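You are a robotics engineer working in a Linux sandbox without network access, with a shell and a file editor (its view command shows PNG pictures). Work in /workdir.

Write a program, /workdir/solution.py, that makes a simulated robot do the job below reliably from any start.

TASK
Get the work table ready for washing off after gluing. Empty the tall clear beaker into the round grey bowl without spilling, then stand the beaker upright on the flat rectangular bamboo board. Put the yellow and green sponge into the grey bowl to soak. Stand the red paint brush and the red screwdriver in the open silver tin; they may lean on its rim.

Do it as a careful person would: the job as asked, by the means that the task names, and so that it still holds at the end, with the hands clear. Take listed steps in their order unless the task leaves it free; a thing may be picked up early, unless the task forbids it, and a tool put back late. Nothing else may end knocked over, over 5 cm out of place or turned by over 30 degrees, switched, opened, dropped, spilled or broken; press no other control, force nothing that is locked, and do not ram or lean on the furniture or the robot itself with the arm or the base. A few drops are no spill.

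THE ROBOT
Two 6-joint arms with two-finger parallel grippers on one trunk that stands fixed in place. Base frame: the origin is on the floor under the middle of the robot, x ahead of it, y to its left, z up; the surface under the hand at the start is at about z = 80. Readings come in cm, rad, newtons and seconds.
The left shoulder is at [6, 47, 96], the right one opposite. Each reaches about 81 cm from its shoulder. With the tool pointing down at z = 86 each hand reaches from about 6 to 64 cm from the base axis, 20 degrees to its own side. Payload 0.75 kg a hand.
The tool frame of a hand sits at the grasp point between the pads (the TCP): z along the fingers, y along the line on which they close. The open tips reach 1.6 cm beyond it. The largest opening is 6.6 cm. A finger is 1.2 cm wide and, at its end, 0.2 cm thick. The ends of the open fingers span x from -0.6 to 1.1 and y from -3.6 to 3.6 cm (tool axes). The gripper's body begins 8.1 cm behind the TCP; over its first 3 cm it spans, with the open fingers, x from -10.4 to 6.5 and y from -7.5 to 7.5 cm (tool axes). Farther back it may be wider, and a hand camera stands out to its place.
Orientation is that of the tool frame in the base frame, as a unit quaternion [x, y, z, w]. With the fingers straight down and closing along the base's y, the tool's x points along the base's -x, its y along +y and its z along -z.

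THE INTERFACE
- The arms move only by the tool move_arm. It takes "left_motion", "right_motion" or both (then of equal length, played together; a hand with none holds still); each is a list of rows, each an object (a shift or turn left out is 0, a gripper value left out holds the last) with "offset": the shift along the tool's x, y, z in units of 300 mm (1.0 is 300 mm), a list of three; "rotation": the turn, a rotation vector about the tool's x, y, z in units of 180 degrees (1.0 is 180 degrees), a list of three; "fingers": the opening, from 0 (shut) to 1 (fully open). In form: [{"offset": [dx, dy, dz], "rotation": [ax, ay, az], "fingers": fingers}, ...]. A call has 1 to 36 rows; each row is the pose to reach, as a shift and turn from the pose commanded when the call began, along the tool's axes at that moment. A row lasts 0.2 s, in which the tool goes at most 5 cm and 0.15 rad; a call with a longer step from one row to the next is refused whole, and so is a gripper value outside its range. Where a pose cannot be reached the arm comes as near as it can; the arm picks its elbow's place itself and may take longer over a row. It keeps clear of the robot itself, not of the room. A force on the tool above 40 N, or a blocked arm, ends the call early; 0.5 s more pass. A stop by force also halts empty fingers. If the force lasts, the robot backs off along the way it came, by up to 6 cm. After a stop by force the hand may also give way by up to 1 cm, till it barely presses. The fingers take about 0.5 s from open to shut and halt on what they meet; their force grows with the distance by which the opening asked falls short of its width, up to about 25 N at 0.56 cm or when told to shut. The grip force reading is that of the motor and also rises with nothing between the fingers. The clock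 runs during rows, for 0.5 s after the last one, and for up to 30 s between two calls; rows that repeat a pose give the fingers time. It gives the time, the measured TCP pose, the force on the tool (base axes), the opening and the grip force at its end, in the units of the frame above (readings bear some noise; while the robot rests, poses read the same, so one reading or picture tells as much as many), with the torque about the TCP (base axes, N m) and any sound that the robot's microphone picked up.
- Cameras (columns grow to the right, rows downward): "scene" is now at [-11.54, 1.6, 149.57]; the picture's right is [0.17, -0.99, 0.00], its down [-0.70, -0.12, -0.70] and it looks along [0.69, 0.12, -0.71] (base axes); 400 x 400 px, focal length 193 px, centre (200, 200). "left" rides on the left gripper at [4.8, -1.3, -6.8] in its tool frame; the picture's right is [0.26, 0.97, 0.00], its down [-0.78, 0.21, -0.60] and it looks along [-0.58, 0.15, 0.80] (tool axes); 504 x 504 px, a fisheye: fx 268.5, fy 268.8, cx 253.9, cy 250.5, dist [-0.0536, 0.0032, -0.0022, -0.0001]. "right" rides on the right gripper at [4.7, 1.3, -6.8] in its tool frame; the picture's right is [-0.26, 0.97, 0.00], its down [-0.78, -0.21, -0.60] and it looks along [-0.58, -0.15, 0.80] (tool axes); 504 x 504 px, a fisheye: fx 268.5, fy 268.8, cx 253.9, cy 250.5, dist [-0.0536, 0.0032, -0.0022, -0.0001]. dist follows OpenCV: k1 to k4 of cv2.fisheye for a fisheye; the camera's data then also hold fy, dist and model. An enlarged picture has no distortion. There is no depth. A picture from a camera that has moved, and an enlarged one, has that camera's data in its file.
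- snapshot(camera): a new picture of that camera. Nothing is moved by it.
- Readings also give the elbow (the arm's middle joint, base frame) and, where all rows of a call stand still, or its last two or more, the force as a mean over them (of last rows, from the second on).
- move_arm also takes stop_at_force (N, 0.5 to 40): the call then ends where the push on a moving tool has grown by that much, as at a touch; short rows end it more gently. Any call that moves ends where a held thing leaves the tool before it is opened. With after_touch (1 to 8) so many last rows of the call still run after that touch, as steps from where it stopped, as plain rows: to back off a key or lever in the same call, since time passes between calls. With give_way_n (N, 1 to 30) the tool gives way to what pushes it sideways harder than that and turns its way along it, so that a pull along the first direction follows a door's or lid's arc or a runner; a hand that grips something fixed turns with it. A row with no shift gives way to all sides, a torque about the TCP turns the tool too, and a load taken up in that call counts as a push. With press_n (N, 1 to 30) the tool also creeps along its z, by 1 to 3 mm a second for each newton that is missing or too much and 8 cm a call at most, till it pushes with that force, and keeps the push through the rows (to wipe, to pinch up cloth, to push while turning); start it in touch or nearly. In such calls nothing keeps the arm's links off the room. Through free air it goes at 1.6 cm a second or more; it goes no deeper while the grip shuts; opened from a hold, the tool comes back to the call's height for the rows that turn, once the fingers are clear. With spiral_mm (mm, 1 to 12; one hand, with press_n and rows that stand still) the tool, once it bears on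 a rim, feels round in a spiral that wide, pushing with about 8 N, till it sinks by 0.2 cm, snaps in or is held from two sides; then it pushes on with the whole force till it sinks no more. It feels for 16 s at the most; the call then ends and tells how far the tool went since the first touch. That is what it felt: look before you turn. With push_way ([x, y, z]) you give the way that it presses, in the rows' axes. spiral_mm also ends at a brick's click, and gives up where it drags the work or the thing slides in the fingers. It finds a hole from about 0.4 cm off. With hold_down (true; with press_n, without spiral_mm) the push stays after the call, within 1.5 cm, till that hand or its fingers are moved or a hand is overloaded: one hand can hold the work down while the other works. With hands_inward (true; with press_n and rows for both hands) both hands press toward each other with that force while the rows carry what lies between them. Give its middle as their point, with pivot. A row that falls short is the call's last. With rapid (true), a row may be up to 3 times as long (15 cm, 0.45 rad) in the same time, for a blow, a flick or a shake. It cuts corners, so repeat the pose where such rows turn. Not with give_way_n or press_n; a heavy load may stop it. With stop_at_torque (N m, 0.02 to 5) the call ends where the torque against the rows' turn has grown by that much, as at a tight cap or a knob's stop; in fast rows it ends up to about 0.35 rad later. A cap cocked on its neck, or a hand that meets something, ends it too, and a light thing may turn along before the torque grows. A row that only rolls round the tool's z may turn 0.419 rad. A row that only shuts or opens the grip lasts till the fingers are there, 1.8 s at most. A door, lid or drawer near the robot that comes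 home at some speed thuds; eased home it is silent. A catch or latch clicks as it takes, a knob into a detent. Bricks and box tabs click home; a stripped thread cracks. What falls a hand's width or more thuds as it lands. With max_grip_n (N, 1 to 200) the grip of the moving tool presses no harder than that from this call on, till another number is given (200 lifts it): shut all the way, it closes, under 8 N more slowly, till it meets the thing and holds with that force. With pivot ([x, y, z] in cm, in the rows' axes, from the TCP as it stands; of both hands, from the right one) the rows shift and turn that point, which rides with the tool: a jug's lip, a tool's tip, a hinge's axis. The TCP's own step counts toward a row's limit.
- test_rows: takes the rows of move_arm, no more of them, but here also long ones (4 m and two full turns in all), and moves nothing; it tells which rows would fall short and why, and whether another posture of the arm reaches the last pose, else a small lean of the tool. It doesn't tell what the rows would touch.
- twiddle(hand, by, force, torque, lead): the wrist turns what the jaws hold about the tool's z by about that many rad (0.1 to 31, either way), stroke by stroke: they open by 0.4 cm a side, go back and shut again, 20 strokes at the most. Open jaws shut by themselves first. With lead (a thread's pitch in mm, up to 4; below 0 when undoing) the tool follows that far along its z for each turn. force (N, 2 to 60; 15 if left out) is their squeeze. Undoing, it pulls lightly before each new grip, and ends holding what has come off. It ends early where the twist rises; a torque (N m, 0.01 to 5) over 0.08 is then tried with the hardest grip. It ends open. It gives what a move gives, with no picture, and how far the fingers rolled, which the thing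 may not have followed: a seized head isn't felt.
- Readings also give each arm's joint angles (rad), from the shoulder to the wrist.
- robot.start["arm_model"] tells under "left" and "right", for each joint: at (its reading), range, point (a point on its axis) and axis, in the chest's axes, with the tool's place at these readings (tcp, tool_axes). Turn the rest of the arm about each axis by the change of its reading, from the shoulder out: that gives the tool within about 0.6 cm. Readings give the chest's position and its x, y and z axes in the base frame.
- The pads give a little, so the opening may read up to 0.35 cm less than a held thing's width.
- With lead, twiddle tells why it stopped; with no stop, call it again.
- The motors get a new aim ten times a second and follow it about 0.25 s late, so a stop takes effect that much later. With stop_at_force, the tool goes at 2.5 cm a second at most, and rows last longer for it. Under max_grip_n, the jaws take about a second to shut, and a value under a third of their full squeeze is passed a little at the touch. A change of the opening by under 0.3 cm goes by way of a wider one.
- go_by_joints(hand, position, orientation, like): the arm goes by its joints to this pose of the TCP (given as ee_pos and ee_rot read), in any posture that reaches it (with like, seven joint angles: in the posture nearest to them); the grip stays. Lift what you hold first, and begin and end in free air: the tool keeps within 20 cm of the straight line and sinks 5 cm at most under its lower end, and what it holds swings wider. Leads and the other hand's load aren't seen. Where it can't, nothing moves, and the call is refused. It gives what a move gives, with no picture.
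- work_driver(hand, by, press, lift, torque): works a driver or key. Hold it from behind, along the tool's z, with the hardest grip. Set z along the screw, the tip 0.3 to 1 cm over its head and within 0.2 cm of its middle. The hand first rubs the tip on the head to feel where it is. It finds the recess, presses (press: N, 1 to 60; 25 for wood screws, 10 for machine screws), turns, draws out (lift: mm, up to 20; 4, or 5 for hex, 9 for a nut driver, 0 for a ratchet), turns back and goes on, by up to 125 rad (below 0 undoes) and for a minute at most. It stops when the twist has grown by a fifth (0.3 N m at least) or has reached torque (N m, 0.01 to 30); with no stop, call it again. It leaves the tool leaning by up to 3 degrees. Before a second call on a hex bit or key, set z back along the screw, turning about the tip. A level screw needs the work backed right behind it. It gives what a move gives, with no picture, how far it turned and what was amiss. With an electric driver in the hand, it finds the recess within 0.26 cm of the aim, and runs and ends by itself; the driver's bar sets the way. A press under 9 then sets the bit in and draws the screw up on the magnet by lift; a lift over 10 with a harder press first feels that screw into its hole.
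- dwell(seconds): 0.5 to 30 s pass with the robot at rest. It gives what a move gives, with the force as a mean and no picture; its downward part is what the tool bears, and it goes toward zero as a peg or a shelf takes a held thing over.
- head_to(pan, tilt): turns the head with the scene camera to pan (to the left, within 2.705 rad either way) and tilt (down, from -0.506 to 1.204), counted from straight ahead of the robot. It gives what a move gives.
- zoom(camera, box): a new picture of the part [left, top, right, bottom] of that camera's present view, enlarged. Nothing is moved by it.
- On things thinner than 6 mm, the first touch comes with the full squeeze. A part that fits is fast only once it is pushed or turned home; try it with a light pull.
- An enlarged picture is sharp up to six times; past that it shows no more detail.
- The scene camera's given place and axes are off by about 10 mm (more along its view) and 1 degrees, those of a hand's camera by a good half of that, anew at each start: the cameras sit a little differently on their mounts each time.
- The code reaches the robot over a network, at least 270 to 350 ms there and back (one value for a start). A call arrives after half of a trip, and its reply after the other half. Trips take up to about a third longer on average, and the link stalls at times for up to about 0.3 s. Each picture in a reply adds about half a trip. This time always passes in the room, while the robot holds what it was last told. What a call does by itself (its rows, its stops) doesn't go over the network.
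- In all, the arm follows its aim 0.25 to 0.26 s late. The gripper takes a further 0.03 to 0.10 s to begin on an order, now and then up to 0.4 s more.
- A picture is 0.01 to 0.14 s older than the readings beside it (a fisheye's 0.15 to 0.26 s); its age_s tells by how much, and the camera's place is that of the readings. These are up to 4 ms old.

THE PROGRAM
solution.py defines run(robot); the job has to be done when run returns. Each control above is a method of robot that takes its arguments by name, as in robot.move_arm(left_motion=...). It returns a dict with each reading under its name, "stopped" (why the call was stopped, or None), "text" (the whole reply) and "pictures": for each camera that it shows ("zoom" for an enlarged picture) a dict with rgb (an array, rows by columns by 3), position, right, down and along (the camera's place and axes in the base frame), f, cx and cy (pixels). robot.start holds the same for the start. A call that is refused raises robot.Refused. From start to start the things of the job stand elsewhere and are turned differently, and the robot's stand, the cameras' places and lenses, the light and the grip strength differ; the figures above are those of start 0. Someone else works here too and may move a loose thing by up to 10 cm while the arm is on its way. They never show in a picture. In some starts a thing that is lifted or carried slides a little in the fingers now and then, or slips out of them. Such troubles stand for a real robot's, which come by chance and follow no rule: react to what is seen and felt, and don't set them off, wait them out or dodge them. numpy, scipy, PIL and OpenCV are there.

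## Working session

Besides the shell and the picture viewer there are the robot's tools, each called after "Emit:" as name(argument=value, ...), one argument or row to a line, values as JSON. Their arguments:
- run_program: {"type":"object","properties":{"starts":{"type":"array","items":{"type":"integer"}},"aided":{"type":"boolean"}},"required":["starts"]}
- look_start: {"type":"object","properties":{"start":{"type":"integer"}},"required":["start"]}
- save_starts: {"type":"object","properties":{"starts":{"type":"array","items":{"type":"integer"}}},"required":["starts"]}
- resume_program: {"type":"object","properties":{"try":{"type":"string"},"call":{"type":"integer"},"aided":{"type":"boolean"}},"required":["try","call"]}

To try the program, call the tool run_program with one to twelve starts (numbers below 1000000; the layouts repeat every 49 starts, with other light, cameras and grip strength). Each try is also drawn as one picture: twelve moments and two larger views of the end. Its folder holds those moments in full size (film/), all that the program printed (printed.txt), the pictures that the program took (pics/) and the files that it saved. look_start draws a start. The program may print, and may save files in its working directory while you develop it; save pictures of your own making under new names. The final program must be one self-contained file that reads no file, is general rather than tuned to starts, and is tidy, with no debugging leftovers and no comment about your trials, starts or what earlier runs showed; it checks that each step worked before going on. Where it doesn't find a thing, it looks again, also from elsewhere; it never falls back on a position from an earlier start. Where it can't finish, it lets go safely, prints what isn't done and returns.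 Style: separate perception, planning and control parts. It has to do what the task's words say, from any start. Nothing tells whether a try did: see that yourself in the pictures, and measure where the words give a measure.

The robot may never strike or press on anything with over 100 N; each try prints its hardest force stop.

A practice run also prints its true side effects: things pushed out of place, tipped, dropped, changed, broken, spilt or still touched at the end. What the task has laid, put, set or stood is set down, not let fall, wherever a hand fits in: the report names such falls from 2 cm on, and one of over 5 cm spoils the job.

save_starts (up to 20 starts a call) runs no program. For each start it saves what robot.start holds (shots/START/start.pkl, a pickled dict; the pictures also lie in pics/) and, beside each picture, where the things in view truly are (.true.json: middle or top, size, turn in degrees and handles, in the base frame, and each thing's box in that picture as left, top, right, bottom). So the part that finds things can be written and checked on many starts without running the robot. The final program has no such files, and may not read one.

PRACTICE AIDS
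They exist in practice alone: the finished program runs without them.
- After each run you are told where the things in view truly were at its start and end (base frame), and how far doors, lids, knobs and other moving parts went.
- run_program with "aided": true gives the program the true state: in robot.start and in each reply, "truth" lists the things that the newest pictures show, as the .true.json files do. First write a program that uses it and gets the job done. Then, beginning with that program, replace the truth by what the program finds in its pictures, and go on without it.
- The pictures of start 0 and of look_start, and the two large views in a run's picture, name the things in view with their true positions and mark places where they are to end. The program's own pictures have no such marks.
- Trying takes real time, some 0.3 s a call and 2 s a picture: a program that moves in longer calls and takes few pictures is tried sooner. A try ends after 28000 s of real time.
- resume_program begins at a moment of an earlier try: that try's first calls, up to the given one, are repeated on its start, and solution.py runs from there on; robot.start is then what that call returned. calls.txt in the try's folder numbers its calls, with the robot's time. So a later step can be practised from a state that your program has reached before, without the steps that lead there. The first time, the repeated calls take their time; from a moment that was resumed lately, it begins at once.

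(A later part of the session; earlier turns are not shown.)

```bash
cd /workdir; cat src/e_z_eyes.py src/f_plan.py
```

```text
class Eyes:
    """Takes the pictures, and turns them into views in which the robot's own arms are masked."""
    TILES = [(49.0, y, TABLE) for y in (45, 15, -15, -45)]

    def __init__(self, robot, arms):
        self.robot = robot
        self.arms = arms
        self.wide = self.fix = self.cast = None
        self.first_pose = {arm.side: (arm.tcp, arm.axes) for arm in arms}
        self.hand_pictures = {arm.side: [robot.start["pictures"][arm.side]] for arm in arms}

    def turn_head(self, pan):
        self.robot.head_to(pan=pan, tilt=1.0)
        self.wide = Camera(self.robot.snapshot(camera="scene")["pictures"]["scene"])
        self.fix = calibrate_head({arm.side: self.zoom((2, 40 * arm.model.mirror, 83), 0.33) for arm in self.arms})

    def enlarge(self, camera, whole, pixel, half):
        u, v = np.clip(pixel, half, np.array(whole["rgb"].shape[1::-1]) - half).astype(int).tolist()
        return self.robot.zoom(camera=camera, box=[u - half, v - half, u + half, v + half])["pictures"]["zoom"]

    def zoom(self, point, spread):
        return self.enlarge("scene", self.wide.picture, self.wide.project(point), int(spread * self.wide.focal[0]))

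    @staticmethod
    def masked(view, arms):
        for arm in arms:
            middles, radii = arm.model.balls(arm.q, arm.width)
            view.block(middles, 1.25 * radii + 0.7)
        return view

    def head_views(self, points, spread=0.25):
        pictures = [self.zoom(point, spread) for point in points]
        if self.cast is None:
            self.cast = colour_cast([picture["rgb"] for picture in pictures])
        return [self.masked(View(Camera(picture, self.fix), self.cast), self.arms) for picture in pictures]

    def hand_view(self, arm):
        """The view between a hand's fully open fingers, true to their tips; None if these aren't made out."""
        picture = self.robot.snapshot(camera=arm.side)["pictures"][arm.side]
        self.hand_pictures[arm.side].append(picture)
        found = calibrate_hand(self.hand_pictures[arm.side], arm.tcp, arm.axes)
        if found is None:
            return None
        view = View(Camera(picture, found[0]), colour_cast([picture["rgb"]]))
        view.unblocked[found[1]] = 0
        return view

    def side_views(self, arm, point, landmark, half):
        """A hand camera's enlarged view of a point, turned true by a known thing in it; none if that isn't seen."""
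        mount = self.hand_pictures[arm.side][0]
        tcp, axes = self.first_pose[arm.side]
        pixel = Camera(mount).project(tcp + axes @ arm.axes.T @ (point - arm.tcp))
        picture = self.enlarge(arm.side, mount, pixel, half)
        view = self.masked(View(Camera(picture), colour_cast([picture["rgb"]])), [arm])

        def sighting(change):
            view.camera = Camera(picture, np.array([0, 0, *change]))
            return view.compare(landmark)

        start = max((np.array([0, x, y, 0]) * DEG for x, y in product(np.arange(-9, 10, 1.5), repeat=2)),
                    key=lambda change: sighting(change).score)
        best = start + climb(lambda change: sighting(start + change).score, [0.8, DEG, DEG, 3 * DEG], 5)
        if sighting(best).score < 0.6:
            return []
        return [self.masked(view, [other for other in self.arms if other is not arm])]


def sight_near(view, thing, shift, turn):
    """The best sighting of a thing free in space, which is likely within `shift` and `turn` of its pose."""
    spread = np.concatenate([shift, turn])

    def moved(change):
        return thing.nudged(thing.axes @ change[:3], thing.axes @ change[3:])

    def score(change):
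        return view.compare(moved(change)).score - 0.004 * np.log1p((change / spread) ** 2).sum()

    return view.compare(moved(climb(score, spread, 5)))


def compare_in(views, thing):
    """One sighting from several views, each counting as far as it shows the thing."""
    sightings = [view.compare(thing) for view in views]
    seen = sum(sighting.seen for sighting in sightings)
    return Sighting(thing, sum(s.match * s.seen for s in sightings) / (seen + 1e-6), seen / len(views))


def sight_held(views, load, tcp, axes):
    """Where a held tool is: the hand is not quite where it reads, and the tool may have slid or swung."""
    spread = np.array([0.9, 0.9, 0.5, 3 * DEG, 6 * DEG, 4 * DEG])

    def moved(change):
        turn = turn_of(change[3:])
        return Thing(load.name, turn @ load.middle + change[:3], turn @ load.axes).in_room(tcp, axes)

    def score(change):
        return compare_in(views, moved(change)).score - 0.008 * np.log1p((change / spread) ** 2).sum()

    starts = [max((np.array([slide, aside, 0, 0, swing * DEG, 0])
                   for slide, swing in product((-1.2, 0, 1.2), range(-36, 37, 6))), key=score)
              for aside in (-1.5, -0.5, 0.5, 1.5)]
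    ends = [start + climb(lambda change: score(start + change), spread, 4) for start in starts]
    return compare_in(views, moved(max(ends, key=score)))


def sight_in_tin(views, name, tin):
    """The best sighting of a tool that stands on the tin's floor and leans out through its opening."""
    def standing(toward, back, aside, out, spin):
        foot = at_height(tin.middle + rot_z(toward) @ np.clip([-back, aside, 0], -3.2, 3.2), TABLE + 0.5)
        way = unit(at_height(tin.middle + heading(toward) * np.clip(out, 0, 3), tin.top) - foot)
        axes = rot_z(bearing(way)) @ rot_y(np.pi / 2 + np.arccos(way[2])) @ rot_x(spin)
        return compare_in(views, Thing(name, foot + way * MODELS[name].size[0] / 2, axes))

    def refined(start):
        return standing(*start + climb(lambda change: standing(*start + change).score, [0.15, 0.8, 0.8, 0.5, 0.4], 3))

    starts = map(np.array, product(np.arange(0, 360, 15) * DEG, (-1, 1, 3), (0,), (1.2, 2.5), (0, np.pi / 2)))
    starts = sorted(starts, key=lambda start: -standing(*start).score)[:4]
    return max(map(refined, starts), key=lambda sighting: sighting.score)


def share_of_bowl(view, bowl):
    """How much of the bowl's middle shows the sponge's colours."""
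    middle = np.zeros_like(view.unblocked)
    paint(middle, view.camera.project(bowl.place(drum(-0.5, 2, -0.5, 2))), 1)
    middle &= view.unblocked
    return (view.colours["sodden"] * middle).sum() / (np.count_nonzero(middle) + 1)


def paling_by(view, beaker, board):
    """How much paler the board is seen through the empty beaker, if that stands there, than beside it."""
    top, through = np.zeros((2, *view.unblocked.shape), np.uint8)
    paint(top, view.camera.project(board.place(slab(19, 13, 0.95, 0.95, 0.1))), 1)
    paint(through, view.camera.project(beaker.skin()), 1)
    top &= view.unblocked
    tints = [view.colours["tint"][(top > 0) & (through == inside)] for inside in (1, 0)]
    return 1 - np.median(tints[0]) / np.median(tints[1]) if min(map(len, tints)) > 100 else 0.0


# ======================================================================================
# Planning
# ======================================================================================

@dataclass
class Plan:
    """Postures that lead from free air to where the hand acts."""
    arm: ArmModel
    postures: list
    cost: float
    load: Thing                     # in the hand's frame
    width: float                    # of the open fingers
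    cant: np.ndarray = None         # the hand's turn while it works its fingers past the sponge's edges
    hauls: bool = False             # the thing is slid along the table instead of being gripped

    @property
    def goal(self):
        return self.arm.pose(self.postures[-1])

    def above(self, height):
        """The postures down to this height above the goal."""
        return [q for q in self.postures if self.arm.pose(q)[0][2] > self.goal[0][2] + height - 0.01]


SHUT = {BEAKER: 0.3, SPONGE: 4.0, BRUSH: 2.0, DRIVER: 2.1}
GAPE = {BEAKER: 4.0, SPONGE: 6.6, BRUSH: 4.4, DRIVER: 4.8}
HOVER = {BEAKER: 5.8, SPONGE: 4.2, BRUSH: 3.5, DRIVER: 3.8}
POUR = ((40, 18.5), (50, 15.5), (60, 13.0), (70, 11.0), (80, 10.3), (90, 10.3), (100, 10.8), (110, 12.0))
NUDGE = (-0.65, 0.4, 1.3)           # the hand's way across the sponge: coming down, touching it, level again


def cheapest(options, work_out, enough=6, seconds=8.0):
    """The cheapest plan that `work_out` makes of the options, each of which begins with its least cost."""
    plans, deadline = [], time.process_time() + seconds
    for option in sorted(options, key=lambda option: option[0]):
        if len(plans) >= enough or any(plan.cost <= option[0] for plan in plans) or time.process_time() > deadline:
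            break
        plan = work_out(*option[1:])
        if plan:
            plans.append(replace(plan, cost=plan.cost + option[0]))
    return min(plans, key=lambda plan: plan.cost, default=None)


def stepped(arm, start, end, shift, turn):
    """Postures from one to the next, so close that the tool moves and turns by no more than given."""
    poses = [arm.pose(q) for q in np.linspace(start, end, 7)]
    count = 6 * max(max(np.linalg.norm(a[0] - b[0]) / shift, np.linalg.norm(vector_of(a[1].T @ b[1])) / turn)
                    for a, b in zip(poses, poses[1:]))
    return list(np.linspace(start, end, max(int(np.ceil(count - 0.05)), 1) + 1)[1:])


def rim_grips(beaker):
    """Ways to pinch the beaker's rim, as cost, TCP, tool axes and load."""
    for yaw, side, lean in product(np.arange(0, 360, 15) * DEG, (-1, 1), (0, 10, -10, 20, -20, 30, -30)):
        axes = rot_z(yaw) @ rot_y(np.pi - lean * DEG)
        tcp = at_height(beaker.middle + side * 4.2 * axes[:, 1], beaker.top - 2.5)
        yield abs(lean) / 8, tcp, axes, beaker.in_hand(tcp, axes)


def flat_grips(thing):
    """Ways to grip a lying thing across its length, as cost, TCP, tool axes and load."""
    if thing.name == SPONGE:
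        spots, turns, depth = (0, 1.3, -1.3, 2.2, -2.2), (0, 180), thing.top - 2.5
    else:
        spots, turns, depth = (-4.8,), (0, 10, -10), TABLE + 0.1
    tips = np.array(list(product((-0.6, 1.1), np.array([-0.5, 0.5]) * GAPE[thing.name], [ArmModel.TIP])))
    for spot, turn, lean, cant in product(spots, turns, range(-42, 43, 6), (0, 6, -6, 12, -12)):
        square = rot_z(np.pi * (turn != 180)) @ rot_y(np.pi - lean * DEG)
        askew = wrap(turn * DEG, np.pi)
        axes = rot_z(thing.yaw + askew) @ rot_x(cant * DEG) @ square
        point = thing.place([spot, 0, 0])
        tcp = at_height(point - axes @ [0.25, 0, 0.8], depth - (tips @ axes[2]).min())
        held = (rot_z(thing.yaw) @ square).T @ thing.axes
        load = Thing(thing.name, axes.T @ (point - tcp) * [1, 0, 1] - held[:, 0] * spot, held)
        yield abs(lean) / 10 + abs(cant) / 3 + abs(askew) * 5 + abs(spot - spots[0]) * 0.4, tcp, axes, load


class Planner:
    """Finds grips, and ways to move them, that keep clear of what stands on the table."""

    def __init__(self, scene, arms):
        self.scene = scene
        self.arms = arms

    def clearance(self, arm, postures, width, load=None, spare=None, low=True):
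        """The least gap to anything. Fingers and load may touch `spare` and, if `low`, the table."""
        balls = [arm.balls(q, width) for q in postures]
        middles, radii = np.array([middle for middle, _ in balls]), balls[0][1]
        working = np.arange(len(radii)) < len(ArmModel.FINGERS)
        if load is not None:
            skin = np.array([load.in_room(*arm.pose(q)).skin() for q in postures])
            middles = np.concatenate([middles, skin], axis=1)
            radii = np.append(radii, np.zeros(skin.shape[1]))
            working = np.append(working, np.ones(skin.shape[1], bool))
        gaps = np.where(working & low, np.inf, middles[..., 2] - self.scene.floor(middles))
        for name, thing in self.scene.things.items():
            if load is None or name != load.name:
                gaps = np.minimum(gaps, np.where(working & (name == spare), np.inf, thing.distance(middles)))
        return float((gaps - radii).min())

    @staticmethod
    def column(arm, tcp, axes, straight, rise, slant=(0, 0, 0)):
        """Postures from `rise` above a pose down to it, the last `straight` cm in a line; or None."""
        heights = [*np.arange(rise, straight + 0.5, -2.0), *np.linspace(straight, 0, int(straight / 1.3) + 2)]
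        span = max(arm.span(tcp, axes), arm.span(tcp + slant + straight * UP, axes))
        postures = []
        for height in heights[::-1]:
            point = tcp + height * UP + np.multiply(slant, min(height / straight, 1))
            postures.insert(0, arm.joints(arm.drawn_in(point, axes, span), axes))
            if postures[0] is None or span > arm.REACH:
                return None
        return postures

    def rated(self, arm, postures, load, gap, least=0.3):
        """A plan that costs the more the tighter it fits and the nearer the joints are to their stops."""
        if gap < least:
            return None
        strain = ramp(np.abs(postures).max(0)[[3, 5]], np.array([0.8, 2.85]), np.array([1.5, 3.0])).sum()
        stretch = max(arm.span(*arm.pose(min(postures, key=lambda q: q[2]))) - arm.EASY, 0) ** 2 / 2
        return Plan(arm, postures, 4 * ramp(gap, 2.2, 0) ** 2 + strain + stretch, load, GAPE[load.name])

    def route(self, arm, start, end, width, load):
        """Postures that join two in free air, going no higher than it takes to pass everything."""
        def raised(q, height):
            tcp, axes = arm.pose(q)
            return arm.joints(arm.drawn_in(tcp + height * UP, axes, arm.span(tcp, axes)), axes) if height else q

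        wanted = min(4.0 if load else 3.0, self.clearance(arm, [start, end], width, load, low=False) - 0.3)
        tried = []
        for first, last in sorted(product((0, 4, 8, 12, 18), repeat=2), key=sum):
            corners = [start, raised(start, first), raised(end, last), end]
            if all(q is not None for q in corners):
                way = [q for a, b in zip(corners, corners[1:]) for q in stepped(arm, a, b, 2.0, 0.15)]
                tried.append((self.clearance(arm, way, width, load, low=False), corners[1:]))
                if tried[-1][0] >= wanted:
                    break
        gap, corners = max(tried, key=lambda way: way[0])
        if gap < min(wanted, 1.0):
            raise Trouble("there is no free way for the arm")
        return corners

    def fetch(self, thing, use):
        """A plan to grip a thing for `use` or, where that is awkward, first to slide or carry it nearer."""
        ways = [(0, self.pick, use), (8, self.pick, lambda arm, load: self.onto_table(arm, load, use))]
        if thing.name == SPONGE:
            ways.append((3.5, self.haul, use))
        return cheapest(ways, lambda way, purpose: way(thing, purpose), seconds=40)

    def pick(self, thing, use, enough=40):
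        """The best grip, by either hand, for which `use(arm, load)` finds a plan too."""
        def work_out(arm, tcp, axes, load):
            postures = self.column(arm, tcp, axes, HOVER[thing.name], 11.0)
            if postures is None:
                return None
            gap = min(self.clearance(arm, postures, GAPE[thing.name], spare=thing.name),
                      self.clearance(arm, postures[:-2], SHUT[thing.name], load) + 1.0)
            plan = self.rated(arm, postures, load, gap)
            if plan and thing.name == SPONGE:
                plan = self.with_cant(plan, gap)
            key = (arm.side, *load.middle.round(1), *load.axes[:, 0 if load.model.period else 2].round(2))
            if plan and key not in sequels:
                sequels[key] = use(arm, load)
            if not plan or not sequels[key]:
                return None
            roll = abs(postures[0][5] - sequels[key].postures[0][5])
            return replace(plan, cost=plan.cost + sequels[key].cost + 0.1 * roll)

        sequels = {}
        grips = rim_grips(thing) if thing.name == BEAKER else flat_grips(thing)
        return cheapest([(cost, arm, *grip) for (cost, *grip), arm in product(grips, self.arms)], work_out, enough)

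    def with_cant(self, plan, gap):
        """A plan to grip the sponge, completed by the better side to cant the hand to; or None."""
        arm, (tcp, axes) = plan.arm, plan.goal
        across, own = unit(at_height(axes[:, 1], 0)), np.arcsin(axes[2, 1])

        def work_out(angle):
            cant, side = np.cross(across, UP) * (angle - own), np.sign(angle) * across
            postures = [arm.joints(*arm.shifted(tcp, axes, NUDGE[stage] * side + rise * UP, share * cant))
                        for stage, rise, share in ((0, HOVER[SPONGE], 1), (0, 2.5, 1), (1, 2.5, 1), (2, 0, 0))]
            if any(q is None for q in postures):
                return None
            room = self.clearance(arm, postures, ArmModel.OPEN, spare=SPONGE) + 0.3
            entry = self.rated(arm, plan.postures + postures, plan.load, min(gap, room))
            return entry and replace(plan, cost=entry.cost, cant=cant)

        return cheapest([((17 - abs(angle)) / 4, angle * DEG + own / 3) for angle in (17, -17, 12, -12)
                         if angle * own > -0.1], work_out)

    def haul(self, thing, use):
        """Press two fingertips on a thing near its far edge, and slide it to where it can be gripped for `use`."""
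        def stroke(arm, way, length, pitch):
            spot = thing.middle - way / max(*np.abs(way @ thing.axes) / (thing.half - 1.0), 0.35)
            tcp, axes = self.hang(arm, ArmModel.TIP * UP, at_height(spot, thing.top - 0.6), pitch, 0)
            down = self.column(arm, tcp, axes, 3.0, 9.0)
            end = arm.joints(*arm.shifted(tcp, axes, length * way, (0, 0, 0)))
            if down is None or end is None:
                return None
            return self.rated(arm, down + [end], thing, self.clearance(arm, down + [end], 2.0, spare=thing.name))

        def work_out(arm, way, length):
            there = thing.nudged(length * way)
            if self.scene.floor(there.skin()).max() > TABLE or not self.scene.clear_of_others(there):
                return None
            plan = cheapest([(pitch / 100, arm, way, length, pitch * DEG) for pitch in range(10, 61, 10)], stroke)
            sequel = plan and Planner(self.scene.supposing(there), self.arms).pick(there, use, 10)
            return sequel and replace(plan, cost=plan.cost + sequel.cost, width=2.0, hauls=True)

        return cheapest([((length - 5) / 12 + abs(turn) / 30, arm,
                          heading(bearing(arm.shoulder - thing.middle) + turn * DEG), length)
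                         for arm, turn, length in product(self.arms, (0, 25, -25, 50, -50), (5, 8, 12))], work_out)

    def pour(self, arm, load):
        """Tip the beaker toward the robot with its lip, opposite the fingers, low over the bowl."""
        side = np.sign(load.middle[1])
        lip = load.place(UP * load.half) + [0, side * load.half[0], 0]
        bowl = self.scene.things[BOWL].middle
        aim = bowl + 1.6 * heading(bearing(bowl - arm.shoulder))

        def work_out(extra):
            postures = []
            for pitch, height in POUR:
                tcp, axes = self.hang(arm, lip, at_height(aim, TABLE + height + extra), pitch * DEG, -side * np.pi / 2)
                nearest = arm.drawn_in(tcp, axes)
                postures.append(arm.joints(nearest, axes))
                if postures[-1] is None or np.linalg.norm(nearest - tcp) > np.interp(pitch, (50, 60, 70), (30, 6, 3.5)):
                    return None
            return self.rated(arm, postures, load, self.clearance(arm, postures, SHUT[BEAKER], load, low=False), 1.0)

        return cheapest([(extra / 2, extra) for extra in (0, 1, 2, 3.5)], work_out)

    @staticmethod
    def hang(arm, point, place, pitch, roll):
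        """The pose in the arm's plane that brings a point of the hand's frame to a place."""
        tcp = place
        for _ in range(4):
            tcp = place - arm.in_plane(tcp, pitch, roll) @ point
        return tcp, arm.in_plane(tcp, pitch, roll)

    def set_down(self, arm, load, poses, spare=None):
        """The best way to bring a load down to one of these poses, each given with its cost."""
        def work_out(pose):
            axes = pose.axes @ load.axes.T
            postures = self.column(arm, pose.middle - axes @ load.middle, axes, 5.0, 11.0)
            if postures is None:
                return None
            gap = min(self.clearance(arm, postures, GAPE[load.name], spare=spare or load.name),
                      self.clearance(arm, postures, SHUT[load.name], load, spare) + 0.8)
            return self.rated(arm, postures, load, gap)

        return cheapest(poses, work_out, 12)

    def onto_board(self, arm, load):
        board = self.scene.things[BOARD]
        poses = []
        for x, y, roll in product((0, 2.5, -2.5, 4.5, -4.5), (0, 1.8, -1.8), np.arange(-150, 151, 15) * DEG):
            spot = board.place([x, y, 0])
            held = load.in_room(spot, arm.in_plane(spot, 0, roll - np.sign(load.middle[1]) * np.pi / 2))
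            poses.append((abs(x) / 6 + abs(y) / 2 + abs(roll) / 4, Thing.lying(BEAKER, spot, held.yaw, on=board.top)))
        return self.set_down(arm, load, poses, BOARD)

    def pour_and_stand(self, arm, load):
        pour = self.pour(arm, load)
        stand = pour and self.onto_board(arm, load)
        return stand and replace(pour, cost=pour.cost + stand.cost)

    def into_bowl(self, arm, load):
        bowl = self.scene.things[BOWL].middle
        held = load.in_room(bowl, arm.in_plane(bowl))
        poses = []
        for turn, slope in product(np.arange(-180, 180, 15) * DEG, np.array([0, 8, -8, 16, -16]) * DEG):
            flat = self.laid_flat(held, bowl, held.yaw + turn)
            pose = flat.nudged(turn=heading(flat.yaw + np.pi / 2) * slope)
            poses.append((abs(slope) * 5 + abs(turn) / 20, pose.nudged(UP * (TABLE + 0.6 - pose.skin()[:, 2].min()))))
        return self.set_down(arm, load, poses)

    @staticmethod
    def laid_flat(thing, place, yaw):
        """A thing laid on the table with the face up that is uppermost now."""
        roll = np.round(np.arctan2(thing.axes[2, 1], thing.axes[2, 2]) / (np.pi / 2)) * np.pi / 2
        return Thing.lying(thing.name, place, yaw, roll)

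    def into_tin(self, arm, load):
        """Bring a tool's working end in through the middle of the tin and down to one side.

        The first tool is to lean away from the hand; the second goes where the first one's foot is.
        """
        tin = self.scene.things[TIN].middle
        tip, length = load.place([load.half[0], 0, 0]), load.axes[:, 0]
        tools = self.scene.contents(TIN)
        alone = Planner(self.scene.without(tools), self.arms)
        side, radius = (tools[0].yaw, 2.1) if tools else (bearing(arm.shoulder - tin), 1.2)

        def work_out(foot, lean, skew):
            pitch = np.pi / 2 - lean - np.arcsin(length[2])
            tcp, axes = self.hang(arm, tip, at_height(tin + foot, TABLE + 0.7), pitch, skew - bearing(length))
            postures = self.column(arm, tcp, axes, 9.0, 11.5, -0.7 * foot)
            if postures is None:
                return None
            gap = min(alone.clearance(arm, postures[-1:], GAPE[load.name], spare=load.name),
                      alone.clearance(arm, postures, SHUT[load.name], load))
            plan = self.rated(arm, postures, load, gap + 0.9, 1.1)
            return plan and replace(plan, cost=plan.cost + sum(self.crowding(plan, tool) for tool in tools))

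        return cheapest([(abs(turn) / 45 + abs(lean - 10) / 12 + abs(skew) / 25,
                          radius * heading(side + turn * DEG), lean * DEG, skew * DEG)
                         for turn, lean, skew in product(range(-150, 181, 30), (10, 3, -6), (0, 9, -9))], work_out, 60)

    @staticmethod
    def crowding(plan, tool):
        """The cost of the hand's coming near a tool that stands in the tin."""
        middles, radii = plan.arm.balls(plan.postures[-1], plan.width)
        return 4 * max(1.0 - (tool.distance(middles) - radii).min(), 0) ** 2

    def lookout(self, arm, point, facing):
        """A posture, well clear of everything, whose hand camera looks at a point from near a bearing."""
        def work_out(way, elevation, roll):
            axes = rot_z(way) @ rot_y(-np.pi / 2 - elevation) @ rot_z(roll) @ rot_y(8 * DEG)
            q = arm.joints(point + 36 * rot_z(way) @ rot_y(-elevation)[:, 0], axes)
            if q is None or q[0] < 0.1 or arm.chain(q)[1][0] > 52 or abs(q[4]) < 0.4:
                return None
            return self.clearance(arm, [q], ArmModel.OPEN, low=False) > 6 and Plan(arm, [q], abs(q[5]) / 20, None, 0)

        ways, rolls = np.arange(0, 360, 10) * DEG, np.arange(0, 360, 45) * DEG
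        return cheapest([(abs(abs(wrap(way - facing)) - 0.7) + abs(elevation - 0.7), way, elevation, roll)
                         for way, elevation, roll in product(ways, (0.7, 0.9), rolls)], work_out, 10)

    def onto_table(self, arm, load, use=None):
        """Lay a load on a bare patch of the table; with `use`, so that it can then be gripped for that."""
        poses = []
        for spot, turn in product(self.scene.bare_spots(), np.arange(-180, 180, 30) * DEG):
            held = load.in_room(spot, arm.in_plane(spot))
            pose = self.laid_flat(held, spot, held.yaw + turn)
            hand = pose.middle - pose.axes @ load.axes.T @ load.middle
            far = max(np.linalg.norm((hand - other.shoulder)[:2]) for other in (self.arms if use else [arm]))
            poses.append((max(far - 50, 0) / 5 + abs(turn) / 10, pose))

        def work_out(pose):
            plan = self.scene.has_room_for(pose) and self.set_down(arm, load, [(0, pose)])
            if plan and use:
                sequel = Planner(self.scene.supposing(pose), self.arms).pick(pose, use, 10)
                return sequel and replace(plan, cost=plan.cost + sequel.cost)
            return plan

        return cheapest(poses, work_out, 3)
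```

```bash
cd /workdir; cat src/g_control.py; cat dev/trace.py; cat build.sh; cat tr2.sh; cat dev/rec.py
```

```text
# ======================================================================================
# Control
# ======================================================================================

BRISK, STEADY, SLOW, POURING = (2.6, 0.11), (1.5, 0.06), (0.6, 0.04), (0.5, 0.013)     # cm and rad a row


class Arm:
    """Drives one soft arm through postures, making up for its joints' friction and sag."""

    def __init__(self, robot, side):
        self.robot = robot
        self.side = side
        self.model = ArmModel(side)
        self.read(robot.start)
        self.aim = self.q                       # the posture that the arm is meant to have
        self.command = None                     # the pose that it was last told, if that is known
        self.way = np.zeros(6)                  # the direction in which each joint last turned
        self.load = None                        # what it holds, in the hand's frame
        rest = np.array([24.0, 36.0 if side == "left" else -40.0, 114.0])
        self.rest = self.model.joints(rest, self.model.in_plane(rest))

    def read(self, reply):
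        self.tcp = np.array(reply[f"{self.side}_ee_pos"], float)
        self.axes = Rotation.from_quat(reply[f"{self.side}_ee_rot"]).as_matrix()
        self.q = np.delete(np.array(reply[f"{self.side}_joint angles"], float), 2)
        self.width = reply[f"{self.side}_grip_width"]
        self.squeeze = reply[f"{self.side}_grasp_force"]

    @property
    def aimed(self):
        return self.model.pose(self.aim)

    @property
    def tips(self):
        return self.tcp + ArmModel.TIP * self.axes[:, 2]

    @property
    def held(self):
        return self.load.in_room(self.tcp, self.axes)

    @property
    def empty(self):
        return self.load is None or self.width < 0.3 * SHUT[self.load.name] or self.squeeze < 1.0

    @property
    def lag(self):
        """How far the hand is above where it is meant to be."""
        return self.tcp[2] - self.aimed[0][2]

    def jump(self, q):
        """Go to a posture through free air, or stay in it, in a way that makes the commanded pose known."""
        way = np.sign(q - self.q)
        tcp, axes = self.model.pose(q + self.lead(q, way))
        reply = self.robot.go_by_joints(hand=self.side, position=tcp.tolist(), like=np.insert(q, 2, 0).tolist(),
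                                        orientation=Rotation.from_matrix(axes).as_quat().tolist())
        self.read(reply)
        self.way, self.aim, self.command = way, q, (tcp, axes)
        if reply["stopped"]:
            self.aim, self.command = self.q, None
            raise Trouble(f"the {self.side} arm {reply['stopped']}")

    def lead(self, q, way):
        """How far each joint's command has to be ahead of its aim."""
        tcp, axes = self.model.pose(q)
        reach = np.linalg.norm((tcp - 12 * axes[:, 2] - self.model.shoulder)[:2])
        friction = np.array([4, 8 + 0.32 * reach, 11, 4, 5, 4]) / 1000
        sag = np.array([0, 0.78 * (reach - 14), 7, -3, 1, 0]) / 1000
        return friction * way - sag

    def play(self, postures, fingers=None, restarts=3, **options):
        """Send a row for each posture, and one more where the shoulder turns back."""
        if self.command is None:
            self.jump(self.q)
        states = [(self.aim, self.way)]
        for q in postures:
            aim, way = states[-1]
            turned = np.clip(way + (q - aim) / 0.004, -1, 1)
            if abs(turned[1] - way[1]) > 0.8:
                states.append((aim, way + 0.65 * (turned - way)))
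            states.append((q, turned))
        for first in range(1, len(states), 36):
            batch, (origin, frame) = states[first:first + 36], self.command
            commands = [self.model.pose(q + self.lead(q, way)) for q, way in batch]
            rows = [{"offset": (frame.T @ (tcp - origin) / 30).tolist(),
                     "rotation": (vector_of(frame.T @ axes) / np.pi).tolist(),
                     **({} if fingers is None else {"fingers": float(fingers)})} for tcp, axes in commands]
            reply = self.robot.move_arm(**{f"{self.side}_motion": rows}, **options)
            (self.aim, self.way), self.command = batch[-1], commands[-1]
            if not self.arrived(reply, restarts > 0):
                passed = np.argmin([np.abs(q - self.q).max() for q, _ in batch])
                rest = [q for q, _ in states[first + passed:]]
                self.play(stepped(self.model, self.q, rest[0], *SLOW) + rest[1:], fingers, restarts - 1, **options)
                return

    def arrived(self, reply, may_go_on):
        """Whether a call ran through. False if it was stopped for a harmless reason; else raises Trouble."""
        self.read(reply)
        stop = reply["stopped"] or ("is out of reach" if "out of reach" in reply["text"] else "")
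        if stop:
            self.aim, self.command = self.q, None
        if self.load is not None and self.empty:
            raise Trouble(f"the {self.load.name} is no longer between the fingers")
        friction = ("force" in stop and self.model.span(self.tcp, self.axes) > ArmModel.EASY - 1
                    and abs(reply[f"{self.side}_wrist_force"][2]) < 20)
        if stop and not (may_go_on and (friction or "left the tool" in stop)):
            raise Trouble(f"the {self.side} arm {stop}")
        astray = np.linalg.norm(self.tcp - self.aimed[0])
        if astray > 3:
            raise Trouble(f"the {self.side} hand is {astray:.1f} cm from where it was sent")
        return not stop

    def move(self, postures, pace, width=None):
        """Go through these postures; the fingers open to `width` on the way."""
        fine = np.array([self.aim] + [q for a, b in zip([self.aim, *postures], postures)
                                      for q in stepped(self.model, a, b, pace[0] / 4, pace[1] / 4)])
        rows = np.linspace(0, len(fine) - 1, (len(fine) + 2) // 4 + 1)[1:].round().astype(int)
        self.play(list(fine[rows]), None if width is None else width / ArmModel.OPEN)

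    def shift(self, offset, pace=SLOW, turn=(0, 0, 0)):
        """Move the fingertips in a line, but for drawing the hand in where a long rise would stretch the arm."""
        postures, span = [], self.model.span(*self.aimed) + (1.0 if offset[2] > 5 else 6.0)
        for share in np.linspace(0, 1, int(np.linalg.norm(offset) / 2 + np.linalg.norm(turn) / 0.06) + 2)[1:]:
            tcp, axes = self.model.shifted(*self.aimed, share * offset, share * np.array(turn))
            postures.append(self.model.joints(self.model.drawn_in(tcp, axes, span), axes))
            if postures[-1] is None:
                raise Trouble(f"the {self.side} arm is at the end of its travel")
        self.move(postures, pace)

    def touch_down(self, depth):
        """Sink in short steps, by `depth` at most, till the hand stops following."""
        usual = min(self.lag, 0.5)
        for _ in range(int(round(depth / 0.3))):
            self.shift(-0.3 * UP, (0.15, 0.04))
            if self.lag > usual + 0.33:
                self.ease_off()
                return
            usual = min(usual + 0.03, self.lag)

    def ease_off(self):
        """Take back all but a trace of the push with which the hand bears on something."""
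        tcp, axes = self.aimed
        q = self.model.joints(tcp + (self.lag - 0.1) * UP, axes)
        self.aim = self.q if q is None else q
        self.play([self.aim] * 2)

    def grip(self, load):
        """Shut the fingers on a thing: hard, or on the sponge just enough to dent it."""
        width, force = (1.5, 6) if load.name == SPONGE else (0.0, 200)
        self.play([self.aim] * 5, width / ArmModel.OPEN, max_grip_n=force)
        for _ in range(5):
            before = self.width
            self.play([self.aim] * 2)
            if self.width > before - 0.3:
                break
        self.load = load
        if self.empty:
            raise Trouble(f"the fingers shut without the {load.name} between them")

    def open(self, width):
        """Let go, easing the fingers apart."""
        self.load = None
        self.play([self.aim] * 2, min(self.width + 0.8, width) / ArmModel.OPEN)
        self.play([self.aim] * 3, width / ArmModel.OPEN, max_grip_n=200)


# ---------------- development trace (not part of the final program) ----------------
import sys as _sys, time as _time
np.set_printoptions(precision=2, suppress=True, linewidth=200)
_L = open("trace.txt", "w")
def _say(*a): print(*a, file=_L, flush=True)
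_N = [0]; _T = {}; _W = [None]
_TN={BEAKER:'tall plastic beaker',BOWL:'grey water bowl',BOARD:'bamboo panel',SPONGE:'sponge',BRUSH:'paint brush',TIN:'brush tin',DRIVER:'red screwdriver'}
def _true(n):
    t=_T.get(_TN[n]); return t and (t['centre'],t.get('yaw'),t.get('tilt'),t.get('foot_top_z'))
def _tiperr(th):
    t=_T.get(_TN[th.name])
    if not t or th.name not in (BRUSH, DRIVER): return ''
    d=rot_z(t['yaw']*DEG)@rot_y(min(t['tilt'],180-t['tilt'])*DEG)[:,0]
    return 'err mid %s tip %s'%((th.middle-t['centre']).round(1),(th.place([th.half[0],0,0])-t['centre']-d*th.half[0]).round(1))
def _draw(view, things, tag):
    im = view.camera.rgb[..., ::-1].copy(); im[..., 0][view.unblocked == 0] |= 64
    for t in things:
        for c, p in t.model.parts:
            cv2.polylines(im, [cv2.convexHull(np.round(np.clip(view.camera.project(t.place(p)), -4000, 4000) * 16).astype(np.int32))], True, (255, 255, 0), 1, cv2.LINE_AA, 4)
    _N[0] += 1; cv2.imwrite("v%02d_%s.jpg" % (_N[0], tag), im); return "v%02d" % _N[0]
def _wrap(owner, name, after, before=None):
    get = owner.get if isinstance(owner, dict) else lambda n: getattr(owner, n)
    old = get(name)
    def new(*a, **k):
        if before: before(*a, **k)
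        r = old(*a, **k)
        if after: after(r, *a, **k)
        return r
    owner.__setitem__(name, new) if isinstance(owner, dict) else setattr(owner, name, new)
def _stack():
    f, out = _sys._getframe(2), []
    while f and f.f_code.co_name != "attempt":
        if f.f_code.co_name not in ("new", "play", "<lambda>", "check"): out.append(f.f_code.co_name)
        f = f.f_back
    return "<".join(out[:3])
def _chk(s, r, *a):
    s.read(r); p, R = s.aimed
    _T.update({t['name']: t for t in r.get('truth') or []})
    extra = [l for l in r['text'].split('\n') if not l.startswith(('left_', 'right_', 'chest', 'head', 'clock', 'left joints', 'right joints'))]
    _say("  m", s.side[0], r['clock'], _stack(), p.round(1), 'err', (s.tcp - p).round(2), 'F', np.round(r[s.side + '_wrist_force']), 'w', s.width, r[s.side + '_grasp_force'], 'sp %.1f' % s.model.span(s.tcp, s.axes), 'STOP ' + r['stopped'][:60] if r['stopped'] else '', [e for e in extra if not e.startswith('stop')] or '', _W[0] and _true(_W[0]) or '')
_wrap(Arm, "arrived", None, _chk)
def _upd(r, s, views, held=(), names=()):
    if not views: return _say("no views")
    _say("look", _stack(), [_draw(v, list(s.things.values()) + list(held), "look") for v in views][0], [(n, s.things[n].middle.round(1).tolist(), round(s.things[n].yaw / DEG)) if n in s.things else (n, None) for n in r] or '')
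    for t in held: _T and _say("   held", t.name, t.middle, _true(t.name))
_wrap(Scene, "update", _upd)
def _sight(tag):
    def f(r, view, *a): _say(tag, [_draw(v, [r.thing], tag) for v in (view if isinstance(view, list) else [view])], r.thing.name, 'match %.2f seen %.2f' % (r.match, r.seen), r.thing.middle.round(1), 'tilt %.0f' % (np.arccos(r.thing.axes[2, 2] if tag == 'near' else -r.thing.axes[2, 0]) / DEG), ('tip shift', r.thing.place([7,0,0]) - a[0].in_room(*a[1:]).place([7,0,0])) if tag == 'held' else '', _tiperr(r.thing))
    return f
for _n, _t in (("sight_near", "near"), ("sight_held", "held"), ("sight_in_tin", "tin")): _wrap(globals(), _n, _sight(_t))
for _n in ("share_of_bowl", "paling_by"): _wrap(globals(), _n, lambda r, *a, n=_n: _say(n, round(float(r), 2)))
_wrap(globals(), "calibrate_head", lambda r, *a: np.save("fix.npy", r))
_wrap(globals(), "calibrate_hand", lambda r, *a: r is None and _say("no hand calibration"))
_wrap(Arm, "touch_down", lambda r, s, d: _say("touch", s.tcp[2], s.load and round(s.held.skin()[:, 2].min(), 2)))
_wrap(Job, "pick_up", None, lambda s, t, p: _W.__setitem__(0, t.name) or _say("PICK", t.name, p.arm.side, 'cost %.1f' % p.cost, 'lean', (np.arcsin(p.arm.pose(p.postures[-1])[1][2, :2]) / DEG).round()))
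_wrap(Trouble, "__init__", lambda r, s, m: _say("TROUBLE", m))
class _Spy:
    def __init__(s, r): s._r = r
    def __getattr__(s, n):
        v = getattr(s._r, n)
        if n not in ("zoom", "snapshot"): return v
        def call(**k):
            r = v(**k); _T.update({t['name']: t for t in r.get('truth') or []}); return r
        return call
_run = run
def run(robot):
    import resource; resource.setrlimit(resource.RLIMIT_CPU, (400, 400))
    _run(_Spy(robot)); _say("cpu", round(_time.process_time()))
_wrap(Job, "haul", None, lambda s, t, p: _W.__setitem__(0, t.name) or _say("HAUL", p.arm.side, 'cost %.1f' % p.cost, t.middle, p.goal[0] - p.arm.pose(p.postures[-2])[0]))
_f = Scene.follow
def _follow(old, views):
    t = max((v.compare(old) for v in views), key=lambda s: s.seen)
    if t.seen > 0.45 and t.match < old.model.least_match - 0.08: _say("weak", old.name, "v%02d" % (_N[0] + 1), "%.2f %.2f" % (t.match, t.seen))
    return _f(old, views)
Scene.follow = staticmethod(_follow)
#!/bin/sh
cd /workdir; cat src/*.py > solution.py; [ "$1" = final ] || cat dev/trace.py $1 >> solution.py; python3 -m py_compile solution.py && wc -l solution.py
#!/bin/sh
# only the unusual, plus match figures
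for d in "$@"; do echo "== $d $(tail -1 $d/printed.txt | cut -c1-40) | $(grep '^tin\|^held\|^share\|^paling\|^near' $d/trace.txt | sed 's/^\(.\).*match 0\([0-9.]*\) seen 0*\([0-9.]*\).*/\1\2\/\3/; s/share_of_bowl 0/b/; s/paling_by 0/p/' | tr '\n' ' ') $(tail -1 $d/trace.txt | cut -c1-9)"
grep -v '^   held\|^look .* v[0-9]* $\|get_ready\|^tin\|^held\|^share\|^paling\|^near\|^PICK\|^touch\|^cpu\|^HAUL\|survey<haul' $d/trace.txt | awk '!/^  m / || /STOP/' | sed 's/  */ /g; s/look look<//' | cut -c1-190 | head -12; done
import glob,json,sys,cv2,re,os,numpy as np
exec(''.join(open(f).read() for f in sorted(glob.glob('/workdir/src/*.py'))))
np.set_printoptions(precision=2,suppress=True)
def pic(f):
    p=json.load(open(f[:-4]+'.json')); p['rgb']=cv2.imread(f)[...,::-1].copy(); return p
class Rec:
    def __init__(s,d):
        s.d=d; s.files=sorted(glob.glob(d+'/pics/*zoom.png')); s.pics=[pic(f) for f in s.files]
        s.fix=np.load(d+'/fix.npy'); s.cast=colour_cast([p['rgb'] for p in s.pics[2:6]]); s.trace=open(d+'/trace.txt').read()
        s.things={n:Thing.lying(n,m,y*DEG) for n,m,y in eval(s.trace.split('\n')[0].split('v01 ')[1])}
    def view(s,v):
        im=cv2.imread(glob.glob(f'{s.d}/{v}_*.jpg')[0])[...,::-1]
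        p=min((p for p in s.pics if p['rgb'].shape==im.shape),key=lambda p:np.abs(p['rgb'][::4,::4,0].astype(int)-im[::4,::4,0]).mean())
        view=View(Camera(p,s.fix),s.cast)
        view.unblocked[(blurred(im[...,2].astype(int)-p['rgb'][...,2]-im[...,1]+p['rgb'][...,1],1)>30)]=0
        return view
```

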